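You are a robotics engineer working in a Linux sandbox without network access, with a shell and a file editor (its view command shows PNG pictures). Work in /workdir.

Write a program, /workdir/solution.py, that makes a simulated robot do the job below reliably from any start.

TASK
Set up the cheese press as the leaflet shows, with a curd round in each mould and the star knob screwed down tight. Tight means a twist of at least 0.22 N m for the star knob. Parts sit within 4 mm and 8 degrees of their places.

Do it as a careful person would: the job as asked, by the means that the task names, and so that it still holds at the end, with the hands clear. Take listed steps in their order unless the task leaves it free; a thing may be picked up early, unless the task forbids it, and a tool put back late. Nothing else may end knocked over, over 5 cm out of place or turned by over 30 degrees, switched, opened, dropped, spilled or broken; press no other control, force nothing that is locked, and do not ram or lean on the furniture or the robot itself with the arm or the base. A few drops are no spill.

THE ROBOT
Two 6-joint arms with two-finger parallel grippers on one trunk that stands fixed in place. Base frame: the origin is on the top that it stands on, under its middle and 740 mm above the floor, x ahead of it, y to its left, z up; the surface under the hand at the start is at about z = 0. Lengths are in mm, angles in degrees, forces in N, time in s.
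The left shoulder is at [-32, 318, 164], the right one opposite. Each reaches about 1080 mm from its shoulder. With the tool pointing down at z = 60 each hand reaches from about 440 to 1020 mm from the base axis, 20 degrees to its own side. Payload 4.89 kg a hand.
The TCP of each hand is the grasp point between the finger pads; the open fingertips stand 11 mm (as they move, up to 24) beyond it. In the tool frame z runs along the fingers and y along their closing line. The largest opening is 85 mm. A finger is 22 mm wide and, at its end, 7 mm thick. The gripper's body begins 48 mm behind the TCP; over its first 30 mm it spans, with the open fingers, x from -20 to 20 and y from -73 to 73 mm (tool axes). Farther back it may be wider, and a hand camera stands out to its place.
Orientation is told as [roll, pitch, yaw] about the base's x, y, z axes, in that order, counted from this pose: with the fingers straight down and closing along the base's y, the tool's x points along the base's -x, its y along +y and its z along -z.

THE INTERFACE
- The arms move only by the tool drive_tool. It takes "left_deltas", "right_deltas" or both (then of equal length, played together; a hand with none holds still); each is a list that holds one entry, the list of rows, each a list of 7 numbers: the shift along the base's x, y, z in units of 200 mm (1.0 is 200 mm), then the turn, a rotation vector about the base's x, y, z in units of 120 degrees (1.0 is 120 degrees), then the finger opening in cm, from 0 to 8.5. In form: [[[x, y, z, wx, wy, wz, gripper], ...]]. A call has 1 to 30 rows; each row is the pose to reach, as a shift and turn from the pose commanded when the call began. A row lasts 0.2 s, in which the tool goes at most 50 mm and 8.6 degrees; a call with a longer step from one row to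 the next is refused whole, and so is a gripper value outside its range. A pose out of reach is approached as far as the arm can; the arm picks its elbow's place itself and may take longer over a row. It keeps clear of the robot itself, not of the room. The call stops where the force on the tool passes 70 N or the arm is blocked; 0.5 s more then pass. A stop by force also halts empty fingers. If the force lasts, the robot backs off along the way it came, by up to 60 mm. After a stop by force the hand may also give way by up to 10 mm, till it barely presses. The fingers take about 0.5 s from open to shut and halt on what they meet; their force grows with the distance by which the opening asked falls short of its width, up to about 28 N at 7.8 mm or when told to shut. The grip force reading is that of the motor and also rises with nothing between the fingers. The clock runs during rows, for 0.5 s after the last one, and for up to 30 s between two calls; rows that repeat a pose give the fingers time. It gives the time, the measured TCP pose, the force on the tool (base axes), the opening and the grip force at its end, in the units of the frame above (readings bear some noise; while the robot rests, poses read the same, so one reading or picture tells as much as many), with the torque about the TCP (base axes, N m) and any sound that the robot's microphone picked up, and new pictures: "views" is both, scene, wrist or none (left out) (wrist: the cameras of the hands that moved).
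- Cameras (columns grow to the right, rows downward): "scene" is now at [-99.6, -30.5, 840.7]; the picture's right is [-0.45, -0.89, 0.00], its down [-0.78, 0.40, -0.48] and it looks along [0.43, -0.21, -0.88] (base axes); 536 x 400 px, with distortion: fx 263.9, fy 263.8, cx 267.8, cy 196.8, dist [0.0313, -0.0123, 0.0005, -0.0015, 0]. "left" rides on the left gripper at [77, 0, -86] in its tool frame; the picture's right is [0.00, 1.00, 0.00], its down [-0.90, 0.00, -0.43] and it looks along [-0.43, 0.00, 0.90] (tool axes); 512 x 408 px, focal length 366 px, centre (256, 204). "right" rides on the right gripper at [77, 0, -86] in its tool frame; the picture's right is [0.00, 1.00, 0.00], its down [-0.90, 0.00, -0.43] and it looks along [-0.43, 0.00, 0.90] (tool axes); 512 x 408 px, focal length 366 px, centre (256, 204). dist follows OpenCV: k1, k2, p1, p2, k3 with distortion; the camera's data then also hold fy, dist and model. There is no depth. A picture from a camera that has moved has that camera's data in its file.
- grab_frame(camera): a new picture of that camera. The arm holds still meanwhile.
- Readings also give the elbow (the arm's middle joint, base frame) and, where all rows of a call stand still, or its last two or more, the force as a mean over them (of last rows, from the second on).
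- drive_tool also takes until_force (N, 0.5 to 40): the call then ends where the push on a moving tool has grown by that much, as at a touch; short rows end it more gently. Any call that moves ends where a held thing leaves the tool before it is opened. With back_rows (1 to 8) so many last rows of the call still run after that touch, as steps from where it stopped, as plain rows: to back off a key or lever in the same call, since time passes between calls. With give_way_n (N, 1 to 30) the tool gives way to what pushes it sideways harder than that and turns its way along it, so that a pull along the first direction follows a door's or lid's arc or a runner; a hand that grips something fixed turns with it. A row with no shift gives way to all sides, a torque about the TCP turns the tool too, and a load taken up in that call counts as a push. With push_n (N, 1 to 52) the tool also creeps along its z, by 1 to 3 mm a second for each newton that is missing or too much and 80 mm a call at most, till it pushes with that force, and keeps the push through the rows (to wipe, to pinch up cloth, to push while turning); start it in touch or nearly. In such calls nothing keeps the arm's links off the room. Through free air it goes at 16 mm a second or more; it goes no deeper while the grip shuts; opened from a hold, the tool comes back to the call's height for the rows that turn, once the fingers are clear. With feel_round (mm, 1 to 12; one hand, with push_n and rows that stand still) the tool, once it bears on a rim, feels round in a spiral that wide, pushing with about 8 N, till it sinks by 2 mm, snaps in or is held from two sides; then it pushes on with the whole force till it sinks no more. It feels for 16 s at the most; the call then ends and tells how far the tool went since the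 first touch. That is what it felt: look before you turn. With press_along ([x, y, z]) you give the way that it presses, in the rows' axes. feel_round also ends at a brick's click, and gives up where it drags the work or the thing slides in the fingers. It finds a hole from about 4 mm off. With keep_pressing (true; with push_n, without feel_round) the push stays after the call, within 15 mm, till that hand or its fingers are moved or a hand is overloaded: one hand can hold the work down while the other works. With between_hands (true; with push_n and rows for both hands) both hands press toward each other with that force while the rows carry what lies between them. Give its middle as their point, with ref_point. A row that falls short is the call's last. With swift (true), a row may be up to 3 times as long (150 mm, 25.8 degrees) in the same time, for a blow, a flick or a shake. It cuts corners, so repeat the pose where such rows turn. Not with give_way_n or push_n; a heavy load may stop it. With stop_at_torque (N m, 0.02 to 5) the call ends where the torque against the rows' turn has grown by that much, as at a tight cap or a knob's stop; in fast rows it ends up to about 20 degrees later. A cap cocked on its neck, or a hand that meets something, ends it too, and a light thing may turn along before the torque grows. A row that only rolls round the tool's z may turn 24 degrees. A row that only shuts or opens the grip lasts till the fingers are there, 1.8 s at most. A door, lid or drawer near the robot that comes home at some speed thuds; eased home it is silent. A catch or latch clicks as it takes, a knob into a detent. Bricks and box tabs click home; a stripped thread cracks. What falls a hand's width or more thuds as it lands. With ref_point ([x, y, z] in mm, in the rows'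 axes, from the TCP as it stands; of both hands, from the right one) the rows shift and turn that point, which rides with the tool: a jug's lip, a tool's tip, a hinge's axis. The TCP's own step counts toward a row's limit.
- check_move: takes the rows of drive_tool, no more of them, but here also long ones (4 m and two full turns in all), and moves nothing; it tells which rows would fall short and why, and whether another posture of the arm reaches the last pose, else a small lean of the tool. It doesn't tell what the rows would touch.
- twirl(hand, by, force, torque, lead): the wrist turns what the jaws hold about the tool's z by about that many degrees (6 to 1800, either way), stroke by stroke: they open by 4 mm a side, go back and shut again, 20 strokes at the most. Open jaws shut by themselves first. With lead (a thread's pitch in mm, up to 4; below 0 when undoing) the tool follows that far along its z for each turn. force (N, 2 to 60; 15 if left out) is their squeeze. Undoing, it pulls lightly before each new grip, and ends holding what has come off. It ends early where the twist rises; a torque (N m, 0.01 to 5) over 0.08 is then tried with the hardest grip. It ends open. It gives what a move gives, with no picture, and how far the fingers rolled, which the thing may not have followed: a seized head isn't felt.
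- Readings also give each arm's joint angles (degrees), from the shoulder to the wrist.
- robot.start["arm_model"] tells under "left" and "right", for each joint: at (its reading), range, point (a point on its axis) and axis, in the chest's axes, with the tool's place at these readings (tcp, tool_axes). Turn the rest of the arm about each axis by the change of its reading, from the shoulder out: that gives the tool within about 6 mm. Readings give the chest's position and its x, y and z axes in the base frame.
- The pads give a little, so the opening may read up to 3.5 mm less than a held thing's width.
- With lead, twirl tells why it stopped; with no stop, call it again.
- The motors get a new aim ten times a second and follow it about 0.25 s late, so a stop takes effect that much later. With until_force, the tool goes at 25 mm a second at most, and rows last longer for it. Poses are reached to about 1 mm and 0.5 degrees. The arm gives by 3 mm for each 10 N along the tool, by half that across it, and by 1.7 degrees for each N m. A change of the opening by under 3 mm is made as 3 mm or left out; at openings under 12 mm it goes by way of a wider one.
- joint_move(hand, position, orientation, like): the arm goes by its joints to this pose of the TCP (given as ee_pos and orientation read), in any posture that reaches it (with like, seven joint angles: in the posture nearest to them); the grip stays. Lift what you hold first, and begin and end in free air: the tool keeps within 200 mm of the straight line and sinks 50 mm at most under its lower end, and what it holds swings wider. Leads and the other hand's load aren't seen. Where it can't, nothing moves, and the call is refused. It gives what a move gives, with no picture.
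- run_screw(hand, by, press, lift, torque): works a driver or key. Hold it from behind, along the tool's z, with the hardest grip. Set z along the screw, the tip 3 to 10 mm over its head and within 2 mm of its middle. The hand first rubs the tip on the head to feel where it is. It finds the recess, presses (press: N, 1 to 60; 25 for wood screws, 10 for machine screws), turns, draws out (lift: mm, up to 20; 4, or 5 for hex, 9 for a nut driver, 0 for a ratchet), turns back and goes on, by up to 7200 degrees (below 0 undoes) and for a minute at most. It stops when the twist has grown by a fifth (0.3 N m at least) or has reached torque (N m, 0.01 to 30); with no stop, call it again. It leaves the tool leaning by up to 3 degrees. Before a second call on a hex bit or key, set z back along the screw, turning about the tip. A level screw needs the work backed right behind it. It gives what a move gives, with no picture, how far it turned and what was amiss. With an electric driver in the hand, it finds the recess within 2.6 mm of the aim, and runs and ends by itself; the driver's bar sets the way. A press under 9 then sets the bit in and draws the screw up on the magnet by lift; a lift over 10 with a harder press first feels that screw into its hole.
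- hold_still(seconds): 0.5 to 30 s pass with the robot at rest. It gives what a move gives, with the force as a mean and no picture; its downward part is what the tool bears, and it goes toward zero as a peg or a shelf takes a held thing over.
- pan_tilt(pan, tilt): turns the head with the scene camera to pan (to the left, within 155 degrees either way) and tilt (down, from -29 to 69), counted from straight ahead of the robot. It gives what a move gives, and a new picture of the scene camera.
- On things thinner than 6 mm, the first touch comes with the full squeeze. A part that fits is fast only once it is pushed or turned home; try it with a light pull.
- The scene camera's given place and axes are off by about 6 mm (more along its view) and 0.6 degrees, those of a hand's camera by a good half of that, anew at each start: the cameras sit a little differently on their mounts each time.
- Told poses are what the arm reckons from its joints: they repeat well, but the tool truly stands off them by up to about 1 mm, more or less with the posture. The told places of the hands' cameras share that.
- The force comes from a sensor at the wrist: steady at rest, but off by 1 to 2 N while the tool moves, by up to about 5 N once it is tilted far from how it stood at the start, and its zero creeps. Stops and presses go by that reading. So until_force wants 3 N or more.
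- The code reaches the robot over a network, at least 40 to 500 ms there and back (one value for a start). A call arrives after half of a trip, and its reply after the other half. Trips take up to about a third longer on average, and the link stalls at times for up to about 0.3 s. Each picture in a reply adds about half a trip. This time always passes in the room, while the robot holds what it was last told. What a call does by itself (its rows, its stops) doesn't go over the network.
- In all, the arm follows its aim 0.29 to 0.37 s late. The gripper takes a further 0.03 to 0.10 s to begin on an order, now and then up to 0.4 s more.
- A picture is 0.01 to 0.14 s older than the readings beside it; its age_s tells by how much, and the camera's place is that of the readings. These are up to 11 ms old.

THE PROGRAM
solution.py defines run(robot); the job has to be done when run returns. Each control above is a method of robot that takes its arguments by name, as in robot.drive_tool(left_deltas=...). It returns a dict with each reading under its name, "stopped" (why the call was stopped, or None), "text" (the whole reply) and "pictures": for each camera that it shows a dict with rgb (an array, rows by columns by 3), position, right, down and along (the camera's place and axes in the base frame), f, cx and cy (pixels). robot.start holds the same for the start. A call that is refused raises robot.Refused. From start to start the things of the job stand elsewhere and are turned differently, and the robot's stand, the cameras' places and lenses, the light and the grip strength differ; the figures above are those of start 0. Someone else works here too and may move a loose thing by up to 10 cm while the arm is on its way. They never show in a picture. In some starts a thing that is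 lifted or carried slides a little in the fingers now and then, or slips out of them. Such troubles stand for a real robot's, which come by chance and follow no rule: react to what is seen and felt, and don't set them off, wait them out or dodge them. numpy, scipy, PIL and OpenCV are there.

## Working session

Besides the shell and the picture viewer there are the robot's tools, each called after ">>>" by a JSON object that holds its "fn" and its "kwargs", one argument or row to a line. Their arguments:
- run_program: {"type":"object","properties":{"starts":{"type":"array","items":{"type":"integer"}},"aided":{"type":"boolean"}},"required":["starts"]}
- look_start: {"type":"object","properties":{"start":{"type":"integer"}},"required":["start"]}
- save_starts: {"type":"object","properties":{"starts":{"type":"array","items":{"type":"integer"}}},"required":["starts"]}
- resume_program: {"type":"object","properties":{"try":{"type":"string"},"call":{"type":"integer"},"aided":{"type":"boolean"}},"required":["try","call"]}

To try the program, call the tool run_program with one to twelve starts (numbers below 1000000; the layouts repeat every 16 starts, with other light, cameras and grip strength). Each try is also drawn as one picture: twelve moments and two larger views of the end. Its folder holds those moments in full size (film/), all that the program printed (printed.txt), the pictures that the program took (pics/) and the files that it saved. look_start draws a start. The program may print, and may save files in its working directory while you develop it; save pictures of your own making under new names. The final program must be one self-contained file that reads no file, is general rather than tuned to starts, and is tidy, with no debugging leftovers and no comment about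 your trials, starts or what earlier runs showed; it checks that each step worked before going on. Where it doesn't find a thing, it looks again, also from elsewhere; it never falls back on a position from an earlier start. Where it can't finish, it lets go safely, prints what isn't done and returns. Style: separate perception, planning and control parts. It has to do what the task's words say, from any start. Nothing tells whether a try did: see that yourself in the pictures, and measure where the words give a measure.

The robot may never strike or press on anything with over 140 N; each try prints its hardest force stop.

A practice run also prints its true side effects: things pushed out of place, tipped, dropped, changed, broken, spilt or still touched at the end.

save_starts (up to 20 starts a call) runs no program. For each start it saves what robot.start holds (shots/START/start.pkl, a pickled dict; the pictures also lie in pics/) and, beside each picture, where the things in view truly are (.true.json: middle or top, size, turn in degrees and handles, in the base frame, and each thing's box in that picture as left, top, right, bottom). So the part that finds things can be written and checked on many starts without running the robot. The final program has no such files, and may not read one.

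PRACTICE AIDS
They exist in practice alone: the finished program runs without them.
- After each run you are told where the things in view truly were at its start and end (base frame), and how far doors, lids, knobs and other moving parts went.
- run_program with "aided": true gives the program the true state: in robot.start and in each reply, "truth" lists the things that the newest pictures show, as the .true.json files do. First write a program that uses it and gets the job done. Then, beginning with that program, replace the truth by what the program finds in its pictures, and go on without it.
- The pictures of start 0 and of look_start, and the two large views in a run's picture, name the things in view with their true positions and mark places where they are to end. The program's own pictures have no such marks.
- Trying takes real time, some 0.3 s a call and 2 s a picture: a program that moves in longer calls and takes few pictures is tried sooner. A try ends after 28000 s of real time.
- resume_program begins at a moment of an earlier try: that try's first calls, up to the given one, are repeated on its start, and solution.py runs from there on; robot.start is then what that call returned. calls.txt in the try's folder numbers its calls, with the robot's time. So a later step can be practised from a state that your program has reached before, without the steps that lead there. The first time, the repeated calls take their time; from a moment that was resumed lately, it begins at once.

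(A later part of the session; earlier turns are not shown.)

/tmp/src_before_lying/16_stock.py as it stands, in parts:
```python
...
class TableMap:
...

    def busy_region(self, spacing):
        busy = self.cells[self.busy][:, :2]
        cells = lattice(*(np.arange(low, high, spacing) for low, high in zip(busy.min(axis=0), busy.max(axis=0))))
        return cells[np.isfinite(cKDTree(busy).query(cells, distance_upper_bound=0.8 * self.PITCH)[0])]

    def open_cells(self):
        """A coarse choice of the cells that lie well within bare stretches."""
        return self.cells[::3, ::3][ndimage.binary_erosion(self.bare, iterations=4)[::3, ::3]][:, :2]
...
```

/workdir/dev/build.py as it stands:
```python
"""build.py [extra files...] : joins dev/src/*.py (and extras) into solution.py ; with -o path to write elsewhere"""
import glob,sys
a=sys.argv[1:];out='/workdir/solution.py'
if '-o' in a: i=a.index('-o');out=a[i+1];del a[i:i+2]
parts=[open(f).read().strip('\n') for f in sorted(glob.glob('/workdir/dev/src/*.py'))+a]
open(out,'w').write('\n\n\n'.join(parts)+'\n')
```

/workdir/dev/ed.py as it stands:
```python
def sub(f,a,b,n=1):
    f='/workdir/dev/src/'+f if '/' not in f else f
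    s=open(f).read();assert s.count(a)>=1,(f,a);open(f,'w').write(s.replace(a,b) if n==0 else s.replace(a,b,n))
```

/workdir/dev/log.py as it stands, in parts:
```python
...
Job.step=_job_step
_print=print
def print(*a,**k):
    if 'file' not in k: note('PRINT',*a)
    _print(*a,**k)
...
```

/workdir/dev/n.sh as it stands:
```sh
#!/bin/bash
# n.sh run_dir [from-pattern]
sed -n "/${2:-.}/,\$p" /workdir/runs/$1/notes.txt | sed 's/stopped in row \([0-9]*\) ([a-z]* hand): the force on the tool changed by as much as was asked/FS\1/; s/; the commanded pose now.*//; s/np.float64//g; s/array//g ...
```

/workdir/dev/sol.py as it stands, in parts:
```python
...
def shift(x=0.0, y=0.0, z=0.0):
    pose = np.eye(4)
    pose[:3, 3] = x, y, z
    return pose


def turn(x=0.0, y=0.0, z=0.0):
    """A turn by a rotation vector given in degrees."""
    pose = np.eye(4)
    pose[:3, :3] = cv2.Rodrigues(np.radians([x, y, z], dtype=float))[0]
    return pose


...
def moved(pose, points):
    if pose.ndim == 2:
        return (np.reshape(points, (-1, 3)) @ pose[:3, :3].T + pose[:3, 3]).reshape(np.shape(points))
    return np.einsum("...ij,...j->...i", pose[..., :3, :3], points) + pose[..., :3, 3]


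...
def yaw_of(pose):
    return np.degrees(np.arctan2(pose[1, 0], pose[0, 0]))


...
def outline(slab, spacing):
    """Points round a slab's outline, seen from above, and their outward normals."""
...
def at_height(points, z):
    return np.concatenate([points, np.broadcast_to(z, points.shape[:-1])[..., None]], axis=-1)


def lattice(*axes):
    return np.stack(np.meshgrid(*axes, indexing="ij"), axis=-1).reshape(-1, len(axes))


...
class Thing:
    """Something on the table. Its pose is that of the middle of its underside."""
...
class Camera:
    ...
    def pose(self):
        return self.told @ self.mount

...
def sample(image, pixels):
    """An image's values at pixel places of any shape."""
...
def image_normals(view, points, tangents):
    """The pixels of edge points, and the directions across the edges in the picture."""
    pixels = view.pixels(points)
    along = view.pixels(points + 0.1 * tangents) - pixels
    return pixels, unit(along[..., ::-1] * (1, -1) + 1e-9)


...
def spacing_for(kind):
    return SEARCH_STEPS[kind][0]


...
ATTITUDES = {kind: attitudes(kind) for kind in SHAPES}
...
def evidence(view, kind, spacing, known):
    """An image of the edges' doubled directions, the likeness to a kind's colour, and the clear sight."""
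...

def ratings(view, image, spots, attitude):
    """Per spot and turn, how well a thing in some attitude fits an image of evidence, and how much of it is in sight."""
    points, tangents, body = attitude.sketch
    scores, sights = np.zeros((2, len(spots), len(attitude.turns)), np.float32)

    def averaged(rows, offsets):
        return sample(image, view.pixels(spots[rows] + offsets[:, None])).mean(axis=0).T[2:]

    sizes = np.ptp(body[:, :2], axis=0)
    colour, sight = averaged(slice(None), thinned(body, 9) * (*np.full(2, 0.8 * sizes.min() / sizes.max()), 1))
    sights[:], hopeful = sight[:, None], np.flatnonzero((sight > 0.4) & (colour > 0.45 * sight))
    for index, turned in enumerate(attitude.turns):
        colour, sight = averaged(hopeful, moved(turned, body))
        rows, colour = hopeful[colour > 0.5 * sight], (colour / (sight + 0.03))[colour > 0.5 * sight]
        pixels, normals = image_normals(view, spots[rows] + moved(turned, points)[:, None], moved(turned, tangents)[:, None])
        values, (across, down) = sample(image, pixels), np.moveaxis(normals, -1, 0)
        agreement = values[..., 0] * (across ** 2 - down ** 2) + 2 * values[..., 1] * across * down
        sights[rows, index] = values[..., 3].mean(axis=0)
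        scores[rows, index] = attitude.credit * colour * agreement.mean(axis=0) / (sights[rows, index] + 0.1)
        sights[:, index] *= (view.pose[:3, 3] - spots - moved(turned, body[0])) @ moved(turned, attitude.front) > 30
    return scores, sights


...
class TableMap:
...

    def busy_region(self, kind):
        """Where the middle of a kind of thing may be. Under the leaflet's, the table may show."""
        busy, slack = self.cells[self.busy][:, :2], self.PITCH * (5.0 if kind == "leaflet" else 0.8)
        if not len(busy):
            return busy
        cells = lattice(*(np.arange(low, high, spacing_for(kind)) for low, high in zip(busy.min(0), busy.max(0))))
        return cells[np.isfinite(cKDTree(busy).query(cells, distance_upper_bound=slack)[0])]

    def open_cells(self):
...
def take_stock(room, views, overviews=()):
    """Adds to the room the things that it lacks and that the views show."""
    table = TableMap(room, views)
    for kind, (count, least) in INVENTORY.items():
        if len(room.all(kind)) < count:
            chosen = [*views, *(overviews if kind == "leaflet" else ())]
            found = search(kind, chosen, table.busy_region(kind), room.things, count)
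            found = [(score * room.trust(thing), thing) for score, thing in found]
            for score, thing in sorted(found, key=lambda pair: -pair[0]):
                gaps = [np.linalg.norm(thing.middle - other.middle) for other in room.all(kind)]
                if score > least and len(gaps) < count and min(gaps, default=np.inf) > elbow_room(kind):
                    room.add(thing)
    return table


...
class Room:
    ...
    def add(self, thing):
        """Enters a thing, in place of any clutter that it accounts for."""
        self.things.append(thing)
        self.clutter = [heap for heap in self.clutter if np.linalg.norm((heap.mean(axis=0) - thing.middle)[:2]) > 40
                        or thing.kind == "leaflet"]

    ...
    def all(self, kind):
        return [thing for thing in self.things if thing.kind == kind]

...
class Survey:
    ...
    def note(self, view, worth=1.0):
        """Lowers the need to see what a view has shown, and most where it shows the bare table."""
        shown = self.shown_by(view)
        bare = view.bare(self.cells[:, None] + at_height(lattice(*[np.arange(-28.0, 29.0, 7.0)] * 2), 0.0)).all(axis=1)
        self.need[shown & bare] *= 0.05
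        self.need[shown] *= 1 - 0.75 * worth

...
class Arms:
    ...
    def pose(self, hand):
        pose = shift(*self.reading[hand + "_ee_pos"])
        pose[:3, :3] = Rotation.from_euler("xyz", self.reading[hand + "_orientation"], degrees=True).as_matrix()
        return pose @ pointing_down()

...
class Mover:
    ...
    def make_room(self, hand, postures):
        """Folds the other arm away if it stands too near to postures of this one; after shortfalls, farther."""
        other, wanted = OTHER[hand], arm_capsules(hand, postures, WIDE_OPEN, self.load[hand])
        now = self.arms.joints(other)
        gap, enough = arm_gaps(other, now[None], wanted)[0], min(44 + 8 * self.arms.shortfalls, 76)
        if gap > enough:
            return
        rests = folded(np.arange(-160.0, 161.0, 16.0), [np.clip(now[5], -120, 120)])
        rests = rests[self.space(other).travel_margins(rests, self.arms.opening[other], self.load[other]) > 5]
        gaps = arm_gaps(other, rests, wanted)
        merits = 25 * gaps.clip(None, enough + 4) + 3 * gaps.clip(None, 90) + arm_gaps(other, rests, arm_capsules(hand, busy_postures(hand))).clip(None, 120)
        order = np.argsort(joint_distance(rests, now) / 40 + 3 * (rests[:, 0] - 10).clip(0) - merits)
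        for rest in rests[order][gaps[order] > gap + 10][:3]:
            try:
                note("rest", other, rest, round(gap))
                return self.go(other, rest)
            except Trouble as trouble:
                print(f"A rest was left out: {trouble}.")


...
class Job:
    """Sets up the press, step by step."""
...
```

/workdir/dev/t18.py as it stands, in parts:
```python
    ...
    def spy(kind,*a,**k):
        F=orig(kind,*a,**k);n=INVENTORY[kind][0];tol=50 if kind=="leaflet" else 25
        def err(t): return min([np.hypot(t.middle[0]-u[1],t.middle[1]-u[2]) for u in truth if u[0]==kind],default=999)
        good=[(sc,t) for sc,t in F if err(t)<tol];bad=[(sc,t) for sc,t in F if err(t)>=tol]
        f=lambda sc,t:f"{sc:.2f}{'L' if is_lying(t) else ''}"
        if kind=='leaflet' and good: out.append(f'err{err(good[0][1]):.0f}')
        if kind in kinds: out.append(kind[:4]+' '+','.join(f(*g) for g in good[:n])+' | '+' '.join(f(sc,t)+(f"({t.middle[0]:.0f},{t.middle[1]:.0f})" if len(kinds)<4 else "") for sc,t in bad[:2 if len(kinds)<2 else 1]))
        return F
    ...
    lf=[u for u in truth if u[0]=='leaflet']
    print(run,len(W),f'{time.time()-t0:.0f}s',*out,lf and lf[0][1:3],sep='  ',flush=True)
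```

View /workdir/view/a.png

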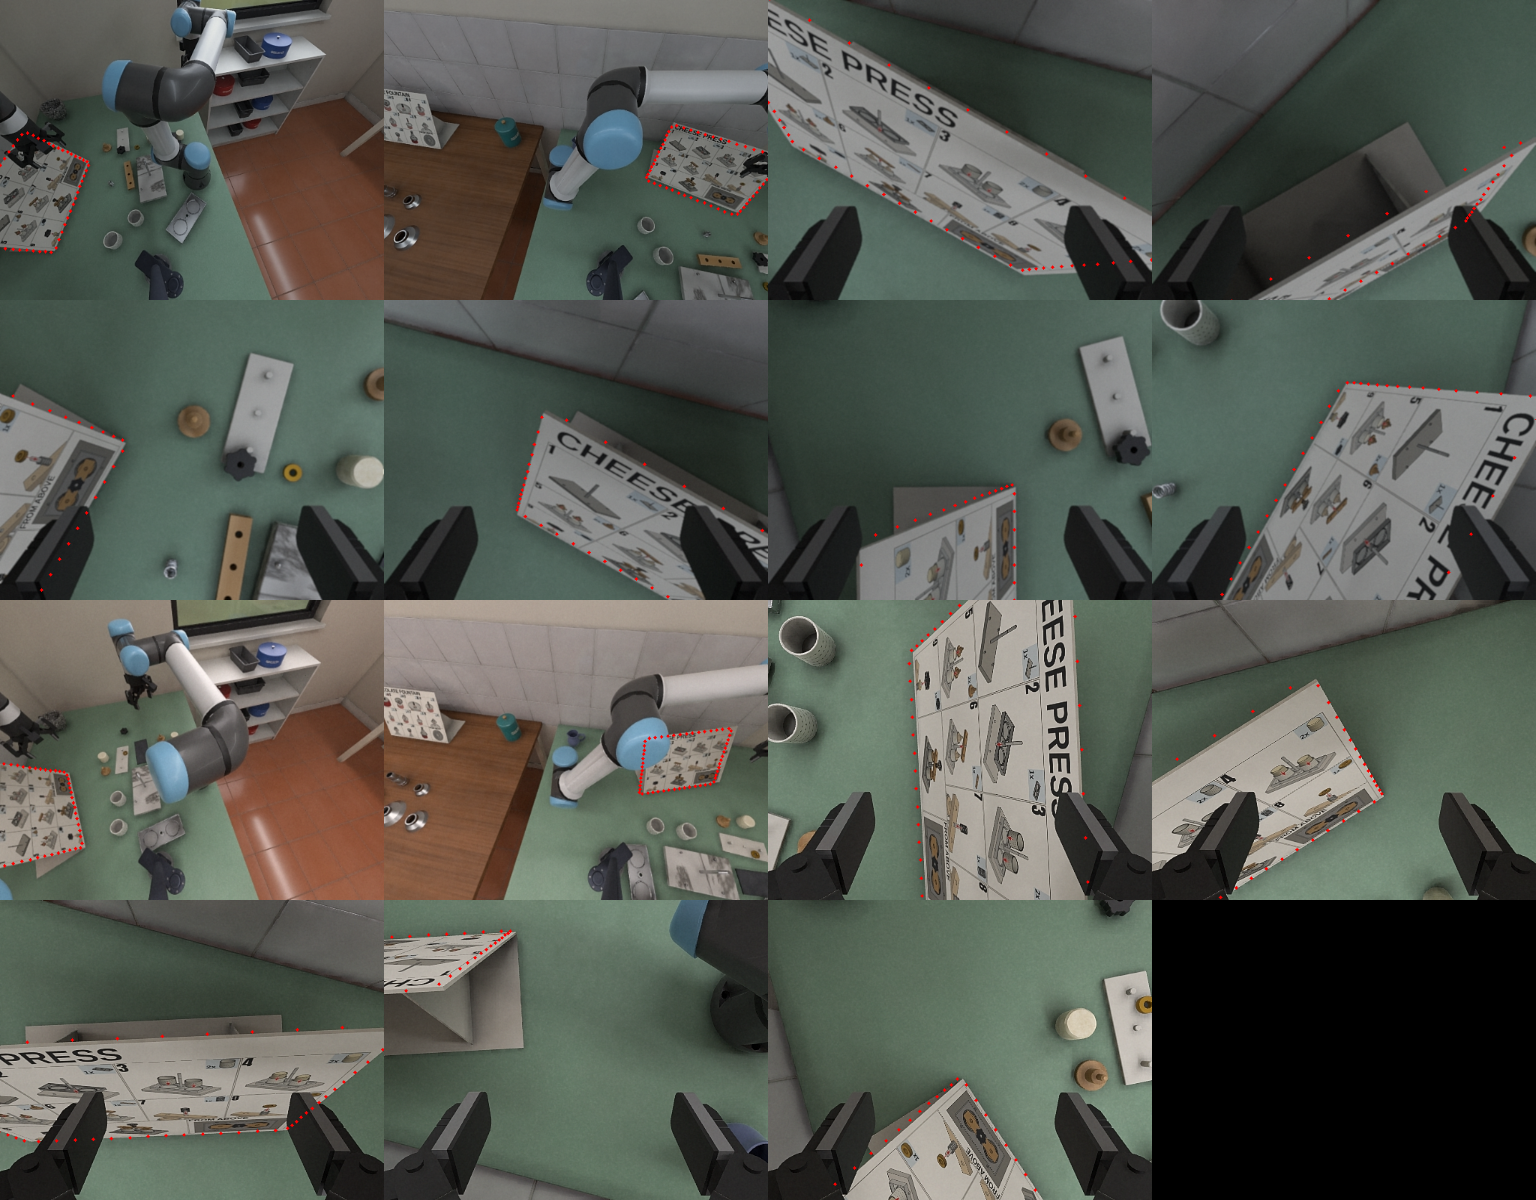

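```bash
cd /workdir/dev; export OMP_NUM_THREADS=1 OPENBLAS_NUM_THREADS=1
python3 - <<'E'
from ed import sub
sub('16_stock.py','''    def busy_region(self, kind):
        """Where the middle of a kind of thing may be. Under the leaflet's, the table may show."""
        busy, slack = self.cells[self.busy][:, :2], self.PITCH * (5.0 if kind == "leaflet" else 0.8)
        if not len(busy):
            return busy
        cells = lattice(*(np.arange(low, high, spacing_for(kind)) for low, high in zip(busy.min(0), busy.max(0))))
        return cells[np.isfinite(cKDTree(busy).query(cells, distance_upper_bound=slack)[0])]
''','''    def busy_region(self, spacing):
        busy = self.cells[self.busy][:, :2]
        if not len(busy):
            return busy
        cells = lattice(*(np.arange(low, high, spacing) for low, high in zip(busy.min(axis=0), busy.max(axis=0))))
        return cells[np.isfinite(cKDTree(busy).query(cells, distance_upper_bound=0.8 * self.PITCH)[0])]
''')
sub('16_stock.py','table.busy_region(kind)','table.busy_region(spacing_for(kind))')
sub('16_stock.py','''                    room.add(thing)
''','''                    room.add(aligned(thing, chosen) if kind == "leaflet" else thing)
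''')
sub('14_search.py','''        pixels, normals = image_normals(view, spots[rows] + moved(turned, points)[:, None], moved(turned, tangents)[:, None])
        values, (across, down) = sample(image, pixels), np.moveaxis(normals, -1, 0)
        agreement = values[..., 0] * (across ** 2 - down ** 2) + 2 * values[..., 1] * across * down
        sights[rows, index] = values[..., 3].mean(axis=0)
        scores[rows, index] = attitude.credit * colour * agreement.mean(axis=0) / (sights[rows, index] + 0.1)
        sights[:, index] *= (view.pose[:3, 3] - spots - moved(turned, body[0])) @ moved(turned, attitude.front) > 30
    return scores, sights
''','''        agreement, sights[rows, index] = edge_support(view, image, spots[rows], turned, points, tangents)
        scores[rows, index] = attitude.credit * colour * agreement / (sights[rows, index] + 0.1)
        sights[:, index] *= (view.pose[:3, 3] - spots - moved(turned, body[0])) @ moved(turned, attitude.front) > 90
    return scores, sights


def aligned(thing, views):
    """A large upright thing, moved a little to where the views show the most of its outline."""
    points, tangents, _ = ATTITUDES[thing.kind][0].sketch
    spots = at_height(lattice(*[np.arange(-40.0, 41.0, 4.0)] * 2), 0.0) + thing.pose[:3, 3]
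    turns = [turn(z=yaw_of(thing.pose) + yaw) for yaw in np.arange(-6.0, 6.1, 1.5)]
    support = np.zeros((len(turns), len(spots)))
    for view in views:
        image = evidence(view, thing.kind, 10.0, [])
        support += [edge_support(view, image, spots, turned, points, tangents)[0] for turned in turns]
    turned, spot = np.unravel_index(support.argmax(), support.shape)
    return Thing(thing.kind, shift(*spots[spot]) @ turns[turned])
''')
sub('14_search.py','''def ratings(''','''def edge_support(view, image, spots, turned, points, tangents):
    """Per spot, how well turned edges lie along those in an image of evidence, and how much of them is in sight."""
    pixels, normals = image_normals(view, spots + moved(turned, points)[:, None], moved(turned, tangents)[:, None])
    values, (across, down) = sample(image, pixels), np.moveaxis(normals, -1, 0)
    agreement = values[..., 0] * (across ** 2 - down ** 2) + 2 * values[..., 1] * across * down
    return agreement.mean(axis=0), values[..., 3].mean(axis=0)


def ratings(''')
s=open('t18.py').read()
s=s.replace("        if kind=='leaflet' and good: out.append(f'err{err(good[0][1]):.0f}')\n","")
s=s.replace("lf and lf[0][1:3]","[(t.pose[:2,3]-lf[0][1:3],round(yaw_of(t.pose)-lf[0][4],1)) for t in room.all('leaflet')]")
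open('t18.py','w').write(s)
E
python3 build.py log.py; python3 build.py -o sol.py; export K=leaflet
(python3 t18.py 013_start4 019_start3 021_start15 021_start6 019_start10 021_start8 > /tmp/a.txt 2>&1 &  python3 t18.py 019_start1 019_start14 019_start4 021_start20 021_start9 021_start12 > /tmp/b.txt 2>&1; wait); cat /tmp/a.txt /tmp/b.txt
```

```text
013_start4  21  25s  leaf 0.57 | 0.27(556,122) 0.26(640,-22)  [(array([-1.,  1.]), np.float64(0.0))]
019_start3  22  25s  leaf 0.48 | 0.30(620,48) 0.29(632,96)  [(array([ 1., -1.]), np.float64(-1.5))]
021_start15  20  21s  leaf 0.61 | 0.32(486,212) 0.28(546,92)  [(array([ 2., -2.]), np.float64(-0.5))]
021_start6  21  26s  leaf 0.49 | 0.27(678,-116) 0.24(702,-152)  [(array([ 3., -5.]), np.float64(0.5))]
019_start10  19  21s  leaf 0.51 | 0.29(808,-134) 0.27(748,58)  [(array([-2.,  2.]), np.float64(-0.5))]
021_start8  19  21s  leaf 0.52 | 0.31(688,28) 0.27(652,196)  [(array([0., 1.]), np.float64(1.5))]
019_start1  21  26s  leaf 0.57 | 0.29(664,190) 0.29(628,106)  [(array([2., 3.]), np.float64(-1.5))]
019_start14  21  20s  leaf 0.45 | 0.28(700,-24) 0.26(760,-180)  [(array([-3.,  3.]), np.float64(-2.0))]
019_start4  19  20s  leaf 0.54 | 0.33(568,108) 0.31(640,-24)  [(array([-1., -5.]), np.float64(-0.0))]
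021_start20  21  24s  leaf 0.65 | 0.27(664,-72) 0.26(640,-24)  [(array([-5., -1.]), np.float64(-0.0))]
021_start9  20  23s  leaf 0.58 | 0.28(688,152) 0.26(568,152)  [(array([-1.,  0.]), np.float64(-1.5))]
021_start12  19  22s  leaf 0.61 | 0.31(772,190) 0.29(736,118)  [(array([2., 0.]), np.float64(-0.0))]
```

```bash
cd /workdir/dev; export OMP_NUM_THREADS=1 OPENBLAS_NUM_THREADS=1
python3 - <<'E'
from ed import sub
sub('60_job.py','''    except Trouble as trouble:
        print(f"Stopped''','''    except Exception as trouble:  # whatever went wrong, the hands have to let go safely
        print(f"Stopped''')
s=open('log.py').read()
s=s.replace("_print=print","""_do=Job.do
def _job_do(self):
    try: _do(self)
    except Trouble: raise
    except Exception: note(traceback.format_exc());print('CRASH');raise
Job.do=_job_do
_print=print""")
open('log.py','w').write(s)
E
python3 build.py log.py; python3 build.py -o sol.py; cp -r src /tmp/src_037; df -h /workdir | tail -1; du -sh ../runs
```

```text
/dev/vda        252G  3.6G   78G   5% /
2.1G	../runs
```

>>> {"fn": "run_program", "kwargs": {
  "starts": [32,33,35,36,37,38,39,42]
}}

```text
start 32: the program ran to its end; ended at 873 s after 339 calls; force stops 0; side effects: none; picture: runs/037_start32/film.png
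truly, at the start (base frame, mm): drip pan middle [60.0, -118.0, 12.0], turned 53.0 degrees; cheese mould middle [268.0, -57.0, 28.0], turned -157.0 degrees; curd round middle [384.0, -526.0, 29.0], turned -169.0 degrees; wooden follower middle [420.0, -155.0, 26.0], turned 22.0 degrees; cheese mould middle [303.0, 35.0, 28.0], turned 138.0 degrees; curd round middle [690.0, -471.0, 23.0], turned 179.0 degrees; wooden follower middle [598.0, -561.0, 26.0], turned 71.0 degrees; press bar middle [358.0, -102.0, 8.0], turned 38.0 degrees; press spring middle [363.0, -217.0, 15.0], turned -99.0 degrees; thrust washer middle [436.0, -573.0, 11.0], turned -108.0 degrees; star knob middle [465.0, -336.0, 11.0], turned -60.0 degrees; cheese slate middle [399.0, -516.0, 3.0], turned -40.0 degrees; leaflet middle [705.0, -54.0, 133.0], turned -44.0 degrees; drying board middle [561.0, -376.0, 14.0], turned -35.0 degrees; press base middle [272.0, -294.0, 91.0], turned -45.0 degrees
truly, at the end (base frame, mm): drip pan middle [271.0, -294.0, 37.0], turned -46.0 degrees; cheese mould middle [308.0, -331.0, 57.0], turned -142.0 degrees; curd round middle [236.0, -256.0, 55.0], turned -153.0 degrees; wooden follower middle [307.0, -331.0, 104.0], turned 3.0 degrees; cheese mould middle [235.0, -257.0, 57.0], turned 47.0 degrees; wooden follower middle [236.0, -258.0, 104.0], turned 116.0 degrees; press bar middle [271.0, -295.0, 120.0], turned -46.0 degrees; press spring middle [271.0, -294.0, 143.0], turned -175.0 degrees; star knob middle [271.0, -294.0, 178.0], turned 135.0 degrees; press base middle [271.0, -294.0, 91.0], turned -45.0 degrees; cheese slate middle [399.0, -516.0, 3.0], turned -40.0 degrees; drying board middle [561.0, -376.0, 14.0], turned -35.0 degrees
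Setback: the follower is not between the fingers.
The press is set up and its knob is tight.

start 33: the program ran to its end; ended at 944 s after 401 calls; force stops 0; side effects: none; picture: runs/037_start33/film.png
truly, at the start (base frame, mm): drip pan middle [32.0, -204.0, 12.0], turned -123.0 degrees; cheese mould middle [386.0, -204.0, 28.0], turned 121.0 degrees; curd round middle [394.0, -618.0, 26.0], turned 140.0 degrees; wooden follower middle [357.0, -455.0, 26.0], turned -46.0 degrees; cheese mould middle [230.0, -20.0, 28.0], turned 175.0 degrees; curd round middle [297.0, -609.0, 26.0], turned -36.0 degrees; wooden follower middle [695.0, -275.0, 26.0], turned 32.0 degrees; press bar middle [358.0, -67.0, 8.0], turned -142.0 degrees; press spring middle [429.0, -102.0, 15.0], turned -50.0 degrees; thrust washer middle [523.0, -216.0, 5.0], turned 44.0 degrees; star knob middle [542.0, -562.0, 11.0], turned -142.0 degrees; leaflet middle [558.0, 143.0, 133.0], turned -33.0 degrees; cheese slate middle [313.0, -550.0, 3.0], turned -39.0 degrees; drying board middle [547.0, -400.0, 14.0], turned -45.0 degrees; press base middle [272.0, -294.0, 91.0], turned -45.0 degrees
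truly, at the end (base frame, mm): drip pan middle [271.0, -294.0, 37.0], turned -45.0 degrees; cheese mould middle [234.0, -257.0, 57.0], turned 63.0 degrees; wooden follower middle [307.0, -331.0, 105.0], turned -1.0 degrees; cheese mould middle [307.0, -332.0, 57.0], turned -129.0 degrees; curd round middle [308.0, -333.0, 56.0], turned 19.0 degrees; wooden follower middle [234.0, -257.0, 104.0], turned 31.0 degrees; press bar middle [272.0, -294.0, 120.0], turned 135.0 degrees; press spring middle [272.0, -294.0, 143.0], turned -105.0 degrees; thrust washer middle [272.0, -295.0, 163.0], turned 56.0 degrees; star knob middle [271.0, -294.0, 178.0], turned 170.0 degrees; press base middle [271.0, -294.0, 91.0], turned -45.0 degrees; cheese slate middle [313.0, -550.0, 3.0], turned -39.0 degrees; drying board middle [547.0, -400.0, 14.0], turned -45.0 degrees
A rest was left out: there is no free way for the right arm.
A rest was left out: there is no free way for the right arm.
A rest was left out: there is no free way for the right arm.
Setback: the hand was stopped on its way to the mould.
Setback: the right arm was stopped: stopped in row 2 (right hand): the held thing left the tool; the commanded pose is now the measured one.
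Setback: the curd has slipped out of the fingers.
Setback: the right arm was stopped: stopped in row 3 (right hand): the held thing left the tool; the commanded pose is now the measured one.
Setback: the curd has slipped out of the fingers.
Setback: the right arm was stopped: stopped in row 2 (right hand): the held thing left the tool; the commanded pose is now the measured one.
Setback: the curd has slipped out of the fingers.
Setback: the left arm was stopped: stopped in row 4 (left hand): the held thing left the tool; the commanded pose is now the measured one.
Setback: the washer has slipped out of the fingers.
The press is set up and its knob is tight.

start 35: the program ran to its end; ended at 1111 s after 396 calls; force stops 0; side effects: cp curd1 broken; picture: runs/037_start35/film.png
truly, at the start (base frame, mm): drip pan middle [71.0, -96.0, 12.0], turned 53.0 degrees; cheese mould middle [347.0, -108.0, 28.0], turned -162.0 degrees; curd round middle [316.0, -572.0, 23.0], turned -156.0 degrees; wooden follower middle [534.0, -185.0, 26.0], turned -33.0 degrees; cheese mould middle [251.0, -17.0, 28.0], turned 33.0 degrees; curd round middle [603.0, -240.0, 23.0], turned 176.0 degrees; wooden follower middle [392.0, -523.0, 26.0], turned 79.0 degrees; press bar middle [169.0, -342.0, 8.0], turned -58.0 degrees; press spring middle [400.0, -428.0, 9.0], turned 137.0 degrees; thrust washer middle [518.0, -328.0, 13.0], turned -144.0 degrees; star knob middle [644.0, -449.0, 11.0], turned 92.0 degrees; leaflet middle [567.0, 105.0, 133.0], turned -27.0 degrees; drying board middle [510.0, -289.0, 14.0], turned -48.0 degrees; press base middle [271.0, -224.0, 91.0], turned -45.0 degrees
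truly, at the end (base frame, mm): drip pan middle [270.0, -223.0, 37.0], turned 135.0 degrees; cheese mould middle [233.0, -187.0, 57.0], turned -147.0 degrees; wooden follower middle [307.0, -259.0, 104.0], turned -48.0 degrees; cheese mould middle [307.0, -260.0, 57.0], turned -147.0 degrees; wooden follower middle [234.0, -187.0, 104.0], turned 124.0 degrees; press bar middle [270.0, -223.0, 120.0], turned -45.0 degrees; press spring middle [269.0, -224.0, 143.0], turned -66.0 degrees; star knob middle [270.0, -224.0, 178.0], turned -2.0 degrees; press base middle [270.0, -224.0, 91.0], turned -45.0 degrees; cheese slate middle [444.0, -392.0, 3.0], turned -42.0 degrees; drying board middle [510.0, -289.0, 14.0], turned -48.0 degrees
Setback: the pan does not go in.
Setback: the pan sits badly in the fingers.
Setback: the pan sits badly in the fingers.
Setback: there is no free way for the left arm.
Setback: the left arm fell short.
Setback: the left arm fell short.
A rest was left out: there is no free way for the right arm.
A rest was left out: there is no free way for the right arm.
A rest was left out: there is no free way for the right arm.
Setback: the left arm fell short.
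Setback: the left arm fell short.
Setback: the left arm fell short.
Setback: no hand can take the spring as it was seen.
Setback: no hand can take the spring as it was seen.
The press is set up and its knob is tight.

start 36: the program ran to its end; ended at 854 s after 358 calls; force stops 0; side effects: none; picture: runs/037_start36/film.png
truly, at the start (base frame, mm): drip pan middle [2.0, -222.0, 12.0], turned -95.0 degrees; cheese mould middle [197.0, -98.0, 28.0], turned -13.0 degrees; curd round middle [415.0, -482.0, 23.0], turned 100.0 degrees; wooden follower middle [510.0, -588.0, 26.0], turned 52.0 degrees; cheese mould middle [225.0, 15.0, 28.0], turned 166.0 degrees; wooden follower middle [606.0, -307.0, 26.0], turned 175.0 degrees; press bar middle [378.0, -244.0, 8.0], turned -39.0 degrees; press spring middle [424.0, -160.0, 15.0], turned -94.0 degrees; thrust washer middle [458.0, -399.0, 5.0], turned 71.0 degrees; star knob middle [513.0, -333.0, 19.0], turned 140.0 degrees; drying board middle [568.0, -399.0, 14.0], turned -45.0 degrees; leaflet middle [609.0, 33.0, 133.0], turned -60.0 degrees; press base middle [272.0, -294.0, 91.0], turned -45.0 degrees
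truly, at the end (base frame, mm): drip pan middle [271.0, -295.0, 37.0], turned -45.0 degrees; cheese mould middle [309.0, -332.0, 57.0], turned -152.0 degrees; curd round middle [309.0, -331.0, 55.0], turned 176.0 degrees; wooden follower middle [235.0, -257.0, 104.0], turned 94.0 degrees; cheese mould middle [235.0, -259.0, 57.0], turned -85.0 degrees; curd round middle [235.0, -259.0, 56.0], turned -88.0 degrees; wooden follower middle [308.0, -331.0, 104.0], turned -147.0 degrees; press bar middle [272.0, -295.0, 120.0], turned 135.0 degrees; press spring middle [272.0, -295.0, 143.0], turned -93.0 degrees; thrust washer middle [271.0, -295.0, 163.0], turned 146.0 degrees; star knob middle [271.0, -294.0, 178.0], turned 56.0 degrees; press base middle [271.0, -294.0, 91.0], turned -45.0 degrees; cheese slate middle [277.0, -535.0, 3.0], turned -54.0 degrees
Setback: the mould is not between the fingers.
Setback: the right arm was stopped: stopped in row 5 (right hand): the held thing left the tool; the commanded pose is now the measured one.
Setback: the follower has slipped out of the fingers.
Setback: the bar does not go in.
The press is set up and its knob is tight.

start 37: the program ran to its end; ended at 966 s after 366 calls; force stops 0; side effects: none; picture: runs/037_start37/film.png
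truly, at the start (base frame, mm): drip pan middle [115.0, 160.0, 12.0], turned -124.0 degrees; cheese mould middle [-94.0, -59.0, 28.0], turned 120.0 degrees; curd round middle [441.0, -474.0, 23.0], turned 105.0 degrees; wooden follower middle [610.0, -339.0, 26.0], turned -63.0 degrees; cheese mould middle [286.0, 9.0, 28.0], turned 53.0 degrees; wooden follower middle [594.0, -190.0, 26.0], turned 176.0 degrees; press bar middle [38.0, -184.0, 8.0], turned -47.0 degrees; press spring middle [316.0, -94.0, 15.0], turned 80.0 degrees; thrust washer middle [407.0, -132.0, 13.0], turned 156.0 degrees; star knob middle [383.0, -284.0, 11.0], turned -162.0 degrees; cheese slate middle [340.0, -349.0, 3.0], turned -45.0 degrees; drying board middle [449.0, -207.0, 14.0], turned -42.0 degrees; press base middle [201.0, -153.0, 91.0], turned -45.0 degrees; leaflet middle [567.0, 206.0, 133.0], turned -56.0 degrees
truly, at the end (base frame, mm): drip pan middle [200.0, -152.0, 37.0], turned 135.0 degrees; cheese mould middle [236.0, -188.0, 57.0], turned -27.0 degrees; wooden follower middle [162.0, -116.0, 105.0], turned -18.0 degrees; cheese mould middle [163.0, -116.0, 57.0], turned -8.0 degrees; curd round middle [237.0, -187.0, 55.0], turned -31.0 degrees; wooden follower middle [237.0, -189.0, 104.0], turned 160.0 degrees; press bar middle [201.0, -153.0, 120.0], turned -44.0 degrees; press spring middle [199.0, -152.0, 143.0], turned 139.0 degrees; star knob middle [201.0, -152.0, 178.0], turned 130.0 degrees; press base middle [201.0, -152.0, 91.0], turned -45.0 degrees; cheese slate middle [340.0, -349.0, 3.0], turned -45.0 degrees; drying board middle [449.0, -207.0, 14.0], turned -42.0 degrees
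Setback: the mould is not between the fingers.
Setback: the mould does not go in.
Setback: the mould does not go in.
Setback: no hand can take the washer as it was seen.
The press is set up and its knob is tight.

start 38: the program ran to its end; ended at 892 s after 359 calls; force stops 0; side effects: none; picture: runs/037_start38/film.png
truly, at the start (base frame, mm): drip pan middle [13.0, -299.0, 12.0], turned 38.0 degrees; cheese mould middle [322.0, -46.0, 28.0], turned -60.0 degrees; curd round middle [440.0, -448.0, 26.0], turned 11.0 degrees; cheese mould middle [85.0, -79.0, 28.0], turned 178.0 degrees; curd round middle [451.0, -642.0, 23.0], turned 105.0 degrees; wooden follower middle [603.0, -582.0, 26.0], turned -12.0 degrees; press bar middle [378.0, -166.0, 8.0], turned -179.0 degrees; thrust washer middle [576.0, -320.0, 5.0], turned -162.0 degrees; star knob middle [436.0, -291.0, 11.0], turned 27.0 degrees; leaflet middle [643.0, -59.0, 133.0], turned -59.0 degrees
truly, at the end (base frame, mm): drip pan middle [272.0, -293.0, 37.0], turned 135.0 degrees; cheese mould middle [308.0, -331.0, 57.0], turned 60.0 degrees; wooden follower middle [236.0, -255.0, 104.0], turned -170.0 degrees; cheese mould middle [236.0, -256.0, 57.0], turned -3.0 degrees; curd round middle [237.0, -257.0, 56.0], turned -30.0 degrees; wooden follower middle [308.0, -330.0, 104.0], turned 18.0 degrees; press bar middle [271.0, -293.0, 120.0], turned 134.0 degrees; press spring middle [271.0, -294.0, 143.0], turned 7.0 degrees; thrust washer middle [271.0, -293.0, 163.0], turned -87.0 degrees; star knob middle [271.0, -294.0, 178.0], turned -95.0 degrees; press base middle [271.0, -294.0, 91.0], turned -45.0 degrees; cheese slate middle [442.0, -512.0,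 3.0], turned -20.0 degrees; drying board middle [547.0, -400.0, 14.0], turned -45.0 degrees
A viewpoint was left out: there is no free way for the left arm.
A viewpoint was left out: there is no free way for the left arm.
Setback: the left arm was stopped: stopped in row 8 (left hand): the held thing left the tool; the commanded pose is now the measured one.
Setback: the pan has slipped out of the fingers.
Setback: the pan has slipped out of the fingers.
The press is set up and its knob is tight.

start 39: the program ran to its end; ended at 847 s after 322 calls; force stops 0; side effects: none; picture: runs/037_start39/film.png
truly, at the start (base frame, mm): drip pan middle [0.0, -229.0, 12.0], turned -89.0 degrees; cheese mould middle [228.0, 116.0, 28.0], turned -71.0 degrees; wooden follower middle [480.0, -168.0, 26.0], turned 91.0 degrees; cheese mould middle [180.0, -7.0, 28.0], turned -169.0 degrees; curd round middle [603.0, -480.0, 23.0], turned 175.0 degrees; wooden follower middle [493.0, -384.0, 26.0], turned -46.0 degrees; press bar middle [317.0, -124.0, 8.0], turned -45.0 degrees; press spring middle [667.0, -261.0, 15.0], turned -22.0 degrees; thrust washer middle [415.0, -94.0, 5.0], turned -81.0 degrees; star knob middle [340.0, -594.0, 11.0], turned 49.0 degrees; leaflet middle [614.0, 39.0, 133.0], turned -47.0 degrees; cheese slate middle [411.0, -420.0, 3.0], turned -45.0 degrees; drying board middle [547.0, -330.0, 14.0], turned -45.0 degrees; press base middle [272.0, -223.0, 91.0], turned -45.0 degrees
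truly, at the end (base frame, mm): drip pan middle [272.0, -225.0, 37.0], turned -45.0 degrees; cheese mould middle [235.0, -189.0, 57.0], turned -100.0 degrees; curd round middle [310.0, -261.0, 56.0], turned -24.0 degrees; wooden follower middle [309.0, -261.0, 104.0], turned 75.0 degrees; cheese mould middle [309.0, -261.0, 57.0], turned 55.0 degrees; wooden follower middle [235.0, -189.0, 104.0], turned -16.0 degrees; press bar middle [272.0, -224.0, 120.0], turned -44.0 degrees; press spring middle [272.0, -223.0, 143.0], turned -113.0 degrees; thrust washer middle [272.0, -224.0, 163.0], turned -97.0 degrees; star knob middle [271.0, -224.0, 178.0], turned 2.0 degrees; press base middle [271.0, -224.0, 91.0], turned -45.0 degrees; cheese slate middle [411.0, -420.0, 3.0], turned -45.0 degrees; drying board middle [547.0, -330.0, 14.0], turned -45.0 degrees
Setback: the curd is not between the fingers.
A rest was left out: there is no free way for the right arm.
A rest was left out: there is no free way for the right arm.
A rest was left out: there is no free way for the right arm.
A rest was left out: there is no free way for the right arm.
A rest was left out: there is no free way for the right arm.
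A rest was left out: there is no free way for the right arm.
A rest was left out: there is no free way for the right arm.
A rest was left out: there is no free way for the right arm.
A rest was left out: there is no free way for the right arm.
The press is set up and its knob is tight.

start 42: the program ran to its end; ended at 812 s after 317 calls; force stops 0; side effects: none; picture: runs/037_start42/film.png
truly, at the start (base frame, mm): drip pan middle [25.0, 169.0, 12.0], turned -179.0 degrees; cheese mould middle [451.0, -135.0, 28.0], turned -152.0 degrees; wooden follower middle [279.0, -220.0, 26.0], turned -90.0 degrees; cheese mould middle [327.0, 200.0, 28.0], turned -83.0 degrees; curd round middle [547.0, -311.0, 23.0], turned -106.0 degrees; wooden follower middle [-4.0, -181.0, 26.0], turned 55.0 degrees; press bar middle [355.0, -44.0, 8.0], turned -91.0 degrees; thrust washer middle [426.0, -337.0, 5.0], turned 5.0 degrees; leaflet middle [754.0, -12.0, 133.0], turned -85.0 degrees; press base middle [234.0, -50.0, 91.0], turned -90.0 degrees; drying board middle [354.0, -320.0, 14.0], turned -90.0 degrees; mortar middle [769.0, -645.0, 45.0], turned -20.0 degrees
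truly, at the end (base frame, mm): drip pan middle [233.0, -50.0, 37.0], turned -90.0 degrees; cheese mould middle [234.0, -102.0, 57.0], turned 73.0 degrees; wooden follower middle [233.0, -102.0, 104.0], turned -60.0 degrees; cheese mould middle [233.0, 1.0, 57.0], turned -37.0 degrees; wooden follower middle [233.0, 2.0, 104.0], turned 25.0 degrees; press bar middle [234.0, -49.0, 120.0], turned -90.0 degrees; press spring middle [234.0, -51.0, 143.0], turned 90.0 degrees; star knob middle [234.0, -50.0, 178.0], turned 158.0 degrees; press base middle [234.0, -50.0, 91.0], turned -90.0 degrees; cheese slate middle [194.0, -288.0, 3.0], turned -90.0 degrees; drying board middle [354.0, -320.0, 14.0], turned -90.0 degrees
Setback: the spring is not between the fingers.
The press is set up and its knob is tight.
```

```bash
cd /workdir/dev; ./n.sh 037_start35 "STEP pan" 190 | sed -n 1,150p
```

```text
76@209 STEP pan
76@209 plan pan left 0 0 9 48
78@213 locate pan [[0.85, 0.85]]
78@213 hover pan 2.1 [70.7 -94.6 0. ] 0.0
81@222 down 0.82 [-0.3 -1. 0.9]
82@224 grip {} z 30.0 F [0.0, 0.0, 0.4] T [-0.07, 0.03, -0.02] w 2.9 34.0 
84@226 held [0.81, 0.71] 2 0.81 [0.3 -0.3 -0.1] [-0. 0. 0.] 2.9
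86@232 held [0.46, 0.6] 2 0.6 [-0.9 -1.8 -3.7] [0.9 -3.1 0.6] 2.9
86@232 guides [0.84] [([-0. , -0.8, -0. ])]
89@236 held [0.74, 0.62] 2 0.74 [0.5 0.6 0. ] [-0. 0. -0.2] 2.9
91@240 lowered 147.0 8.1
92@253 feel_round {'feel_round': 4.0, 'push_n': 8.0, 'press_along': [0, 0, -1]} z 127.0 F [-4.2, 3.6, 0.8] T [-0.02, -0.04, 0.2] w 3.2 34.5 
92@253 lowered 147.0 -71.9
93@257 lowered 10.0 7.0
94@261 feel_round {'feel_round': 4.0, 'push_n': 8.0, 'press_along': [0, 0, -1]} z 55.3 F [0.2, 0.2, -1.3] T [-0.02, 0.14, -0.01] w 2.9 34.6 stopped in row 1 (left hand): it sank and bears ag
94@261 text: ['the left tool went since the first touch: [-0.6, 1.3, -10.8]', 'stopped in row 1 (left hand): it sank and bears again, or is held from two sides; the commanded pose is now the
94@261 lowered 10.0 -4.1
95@262 lowered 0.0 5.9
96@280 feel_round {'feel_round': 4.0, 'push_n': 8.0, 'press_along': [0, 0, -1]} z 54.3 F [10.9, 4.6, 5.6] T [0.11, -0.02, 0.79] w 4.1 34.9 
96@280 text: ['the left tool went since the first touch: [-2.1, -0.3, -0.6]']
97@281 lowered 0.0 5.6
98@288 feel_round {'feel_round': 4.0, 'push_n': 8.0, 'press_along': [0, 0, -1]} z 54.4 F [0.4, 1.4, -1.9] T [-0.1, -0.02, 0.47] w 3.2 34.7 stopped in row 1 (left hand): it sank and bears aga
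98@288 text: ['the left tool went since the first touch: [-1.3, 1.4, 0.2]', 'stopped in row 1 (left hand): it sank and bears again, or is held from two sides; the commanded pose is now the m
99@289 lowered 0.0 5.8
99@289 PRINT Setback: the pan does not go in.
101@293 held [0.67, 0.62] 2 0.67 [-0.1 0.2 -0.1] [-0. 0. 0.1] 2.9
101@293 PRINT Setback: the pan sits badly in the fingers.
102@293 held [0.7, 0.62] 2 0.7 [0.1 -0.1 -0. ] [-0. 0. -0.] 2.9
102@293 PRINT Setback: the pan sits badly in the fingers.
103@293 held [0.69, 0.61] 2 0.69 [-0. -0.1 -0. ] [-0. 0. 0.1] 2.9
106@307 held [0.7, 0.6] 2 0.7 [-0.3 1.7 0. ] [0. 0. -0.5] 2.9
110@317 grip {} z 35.7 F [-0.5, 1.1, -0.1] T [-0.11, -0.08, 0.01] w 8.1 0.0 
111@320 plan pan left 0 0 24 61
113@321 locate pan [[0.87, 0.87]]
113@321 hover pan 0.6 [-249.9 49.7 0. ] 0.0
116@329 down 0.83 [0.2 -0.2 0.8]
117@331 grip {} z 29.8 F [-0.1, -0.5, 1.2] T [0.08, -0.05, -0.01] w 2.9 35.3 
119@333 held [0.8, 0.74] 2 0.8 [-0.5 0.6 -0. ] [-0. 0. -0.6] 2.9
119@333 PRINT Setback: there is no free way for the left arm.
120@333 held [0.81, 0.75] 2 0.81 [0. 0.2 0. ] [-0. -0. -0.1] 2.9
122@350 held [0.79, 0.7] 2 0.79 [1.3 0. -0.1] [0. 0. 0.1] 2.9
122@350 guides [0.87] [([-1.6, 0.8, -0.2])]
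125@355 held [0.79, 0.72] 2 0.79 [0. -0. -0.] [-0. 0. 0.1] 2.9
127@359 lowered 147.0 -0.6
128@366 lowered 10.0 0.3
129@369 lowered 0.0 1.5
130@370 grip {} z 55.4 F [0.0, -0.2, 0.0] T [0.02, 0.01, 0.03] w 8.1 0.0 
132@374 placed 1 0.87 [0.5 1.2 -0.3] [0.1 0.1 0.3] [1.0]
132@374 STEP mould
132@374 plan mould left 0 1 30 68
134@378 locate mould [[0.93, 0.93]]
134@378 hover mould 0.6 [346.1 -108.4 -0.5] 0.1
137@384 down 0.78 [0.1 0. 0.3]
138@387 grip {} z 51.5 F [-0.5, -0.3, 0.7] T [0.03, -0.05, 0.01] w 57.7 38.0 
140@389 held [0.59, 0.63] 2 0.63 [-0.1 0.9 -1. ] [-0.1 -0.2 -0. ] 57.7
142@392 held [0.72, 0.65] 2 0.72 [0.2 -0.2 0.1] [0. 0.1 -0. ] 57.7
142@392 guides [0.92] [([-0.2, -0.5, 0.1])]
146@402 held [0.75, 0.68] 2 0.75 [-0.8 0.6 -0. ] [0. -0. 0.] 57.7
148@406 lowered 0.0 0.4
149@407 lowered 0.0 0.4
150@409 grip {} z 80.2 F [-0.3, -0.1, 1.1] T [0.0, -0.05, 0.03] w 66.7 0.1 
152@412 placed 1 0.94 [0.5 0.1 -0.2] [0.1 -0. -0. ] [0.84]
152@412 STEP mould
152@412 plan mould left 0 -1 30 64
154@415 locate mould [[0.95, 0.95]]
154@415 hover mould 1.0 [250.2 -17.1 -0.4] 0.1
157@421 down 0.82 [-0.1 -0. 0.2]
158@424 grip {} z 51.6 F [-0.5, 0.2, 3.2] T [0.06, 0.0, 0.03] w 58.0 38.3 
160@426 held [0.71, 0.55] 2 0.71 [-0.1 1.1 0.1] [-0. 0. -0.] 58.0
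163@434 held [0.76, 0.68] 2 0.76 [-0.4 -2. -0.1] [-0. -0.1 0. ] 58.0
163@434 guides [0.89] [([0. , -0.2, -0. ])]
167@444 held [0.75, 0.64] 2 0.75 [0. 0. -0.] [-0. -0.1 0. ] 58.0
169@448 lowered 0.0 0.9
170@449 lowered 0.0 0.9
171@451 grip {} z 80.8 F [-0.8, -0.3, 0.8] T [0.03, -0.08, 0.02] w 67.3 0.1 
173@454 placed 1 0.93 [0.3 -0.3 0. ] [0.1 -0.1 0. ] [0.93]
173@454 STEP curd
173@454 plan curd left 0 -1 30 71
175@458 locate curd [[0.78, 0.78], [0.26, 0.29], [0.26, 0.29]]
175@458 hover curd 2.2 [603.3 -240.3 -0.6] 0.2
178@464 down 0.81 [0.1 0.2 0.7]
179@466 grip {} z 56.8 F [0.0, -0.1, 1.0] T [0.03, -0.01, 0.04] w 53.1 0.2 
180@467 grip {} z 56.3 F [-0.5, 0.1, 1.3] T [-0.01, -0.07, 0.02] w 49.9 0.1 
181@469 grip {} z 56.4 F [-0.4, 0.0, 1.3] T [0.0, -0.06, 0.02] w 47.3 0.5 
182@470 grip {} z 56.8 F [-0.7, -0.6, 1.7] T [0.1, -0.09, 0.02] w 44.1 1.1 stopped in row 1 (left hand): the held thing left the tool; the commanded pose is now the measured one 
183@472 grip {} z 56.3 F [-0.5, -0.3, 1.1] T [0.05, -0.05, 0.02] w 42.0 0.8 stopped in row 1 (left hand): the held thing left the tool; the commanded pose is now the measured one 
184@473 grip {} z 55.9 F [-0.7, -0.2, -0.5] T [0.03, -0.07, 0.03] w 38.0 2.4 stopped in row 1 (left hand): the held thing left the tool; the commanded pose is now the measured one 
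186@475 held [0.72, 0.7] 2 0.72 [-0.5 -1.2 -0.1] [0. 0.1 0. ] 38.0
188@479 held [0.76, 0.67] 2 0.76 [-0.5 0.3 -0.1] [0. 0. 0.] 38.0
188@479 guides [0.93] [([-0., 0., 0.])]
191@486 held [0.65, 0.67] 2 0.67 [0.9 -0.4 -1.8] [-0.1 0.3 0. ] 38.0
193@490 lowered 43.5 0.3
194@492 lowered 30.5 0.1
195@494 lowered 20.5 0.1
196@495 grip {} z 108.2 F [-0.4, -0.1, 0.5] T [0.03, -0.02, 0.03] w 56.8 0.1 
198@498 placed 1 0.58 [-1.1 0. -0.1] [-0.1 -0. -0. ] [0.92]
198@498 STEP curd
198@498 plan curd right 0 1 30 62
198@498 rest left [0. -5. 40. 35. 90. 44.4] -67
201@508 locate curd [[0.84, 0.84]]
201@508 hover curd 3.0 [315.6 -571.3 -0.7] 0.0
204@514 down 0.8 [0.2 0.5 0.4]
205@516 grip {} z 56.7 F [0.2, -0.1, 0.1] T [0.03, 0.04, 0.0] w 53.1 0.1 
206@518 grip {} z 56.7 F [0.3, 0.1, 0.0] T [0.0, 0.06, 0.0] w 49.9 0.1 
207@520 grip {} z 56.6 F [0.2, -0.3, -0.4] T [0.05, 0.04, 0.0] w 47.6 1.2 
208@521 grip {} z 57.4 F [0.3, -0.3, 2.6] T [0.01, 0.04, 0.01] w 42.0 2.2 
210@523 held [0.76, 0.75] 2 0.76 [0.3 0.8 0.1] [0. 0. 0.] 42.0
212@528 held [0.78, 0.68] 2 0.78 [-0.9 -0.7 0. ] [-0. 0. 0.] 42.0
212@528 guides [0.94] [([1. , 0.1, -0.2])]
215@535 held [0.72, 0.66] 2 0.72 [0.1 0.3 0.1] [-0. 0. 0.] 42.0
217@540 lowered 43.5 -0.0
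218@542 lowered 30.5 0.3
219@544 lowered 20.5 -0.4
220@545 grip {} z 109.2 F [0.1, 0.0, 0.1] T [-0.03, 0.0, -0.01] w 56.8 0.0 
222@548 placed 1 0.72 [1.2 0.2 -0.5] [-0.2 -0.2 -0. ] [0.93]
222@548 STEP follower
222@548 plan follower left 0 -1 30 70
222@548 rest right [0. -5. 40. 35. 90. -109.7] -60
225@557 locate follower [[0.82, 0.82]]
225@557 hover follower 1.3 [532.8 -185.7 0.7] 0.0
228@564 down 0.8 [0.2 0.2 0.8]
229@566 grip {} z 39.8 F [-0.1, 0.4, 0.7] T [-0.03, -0.01, 0.03] w 23.5 33.0 
231@568 held [0.66, 0.6] 2 0.66 [-0.4 -1. -0.1] [0. 0. -0.] 23.5
233@571 held [0.67, 0.65] 2 0.67 [-0.2 -0. -0.1] [0. 0. -0.] 23.5
233@571 guides [0.95] [([-0.1, -0.2, -0. ])]
236@578 held [0.68, 0.68] 2 0.68 [-0. 0.1 -1.1] [0.1 -0.1 -0. ] 23.5
238@582 lowered 0.0 0.9
239@583 lowered 0.0 -0.1
240@585 grip {} z 115.4 F [-1.0, 1.0, 0.8] T [-0.15, -0.12, 0.0] w 36.5 0.0 
242@587 placed 1 0.73 [0.6 0.4 0.8] [0.1 0.1 -0. ] [0.96]
242@587 STEP follower
242@587 plan follower right 0 1 30 64
242@587 rest left [0. -5. 40. 35. 90. 44.7] -67
245@597 locate follower [[0.84, 0.84]]
245@597 hover follower 1.8 [392. -523.1 0.1] 0.0
248@604 down 0.77 [-0.2 -0.2 0.7]
249@605 grip {} z 38.9 F [0.2, 0.1, 0.8] T [-0.03, 0.03, 0.0] w 24.1 33.0 
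251@608 held [0.5, 0.64] 2 0.64 [0.3 0.6 -0. ] [0.3 1.9 -0. ] 24.1
253@612 held [0.74, 0.62] 2 0.74 [-0.3 -0.1 -0. ] [-0. 0. 0.] 24.1
253@612 guides [0.94] [([-0.1, -0.1, -0.3])]
256@619 held [0.72, 0.64] 2 0.72 [0.2 0.1 -0. ] [-0. -0. 0.] 24.1
258@623 lowered 0.0 0.4
259@624 lowered 0.0 -1.4
260@625 grip {} z 114.9 F [-0.5, 0.2, 0.3] T [-0.05, -0.05, 0.01] w 36.5 0.0 
262@628 placed 1 0.78 [-0.4 -0.3 0.4] [-0.1 0.1 0. ] [0.96]
262@628 STEP bar
262@628 plan bar left 0 0 30 28
262@628 rest right [-160. -22. 62. 40. 90. -97.] -72
266@642 locate bar [[0.91, 0.91]]
266@642 hover bar 0.8 [168.8 -342.2 0.8] 0.0
```

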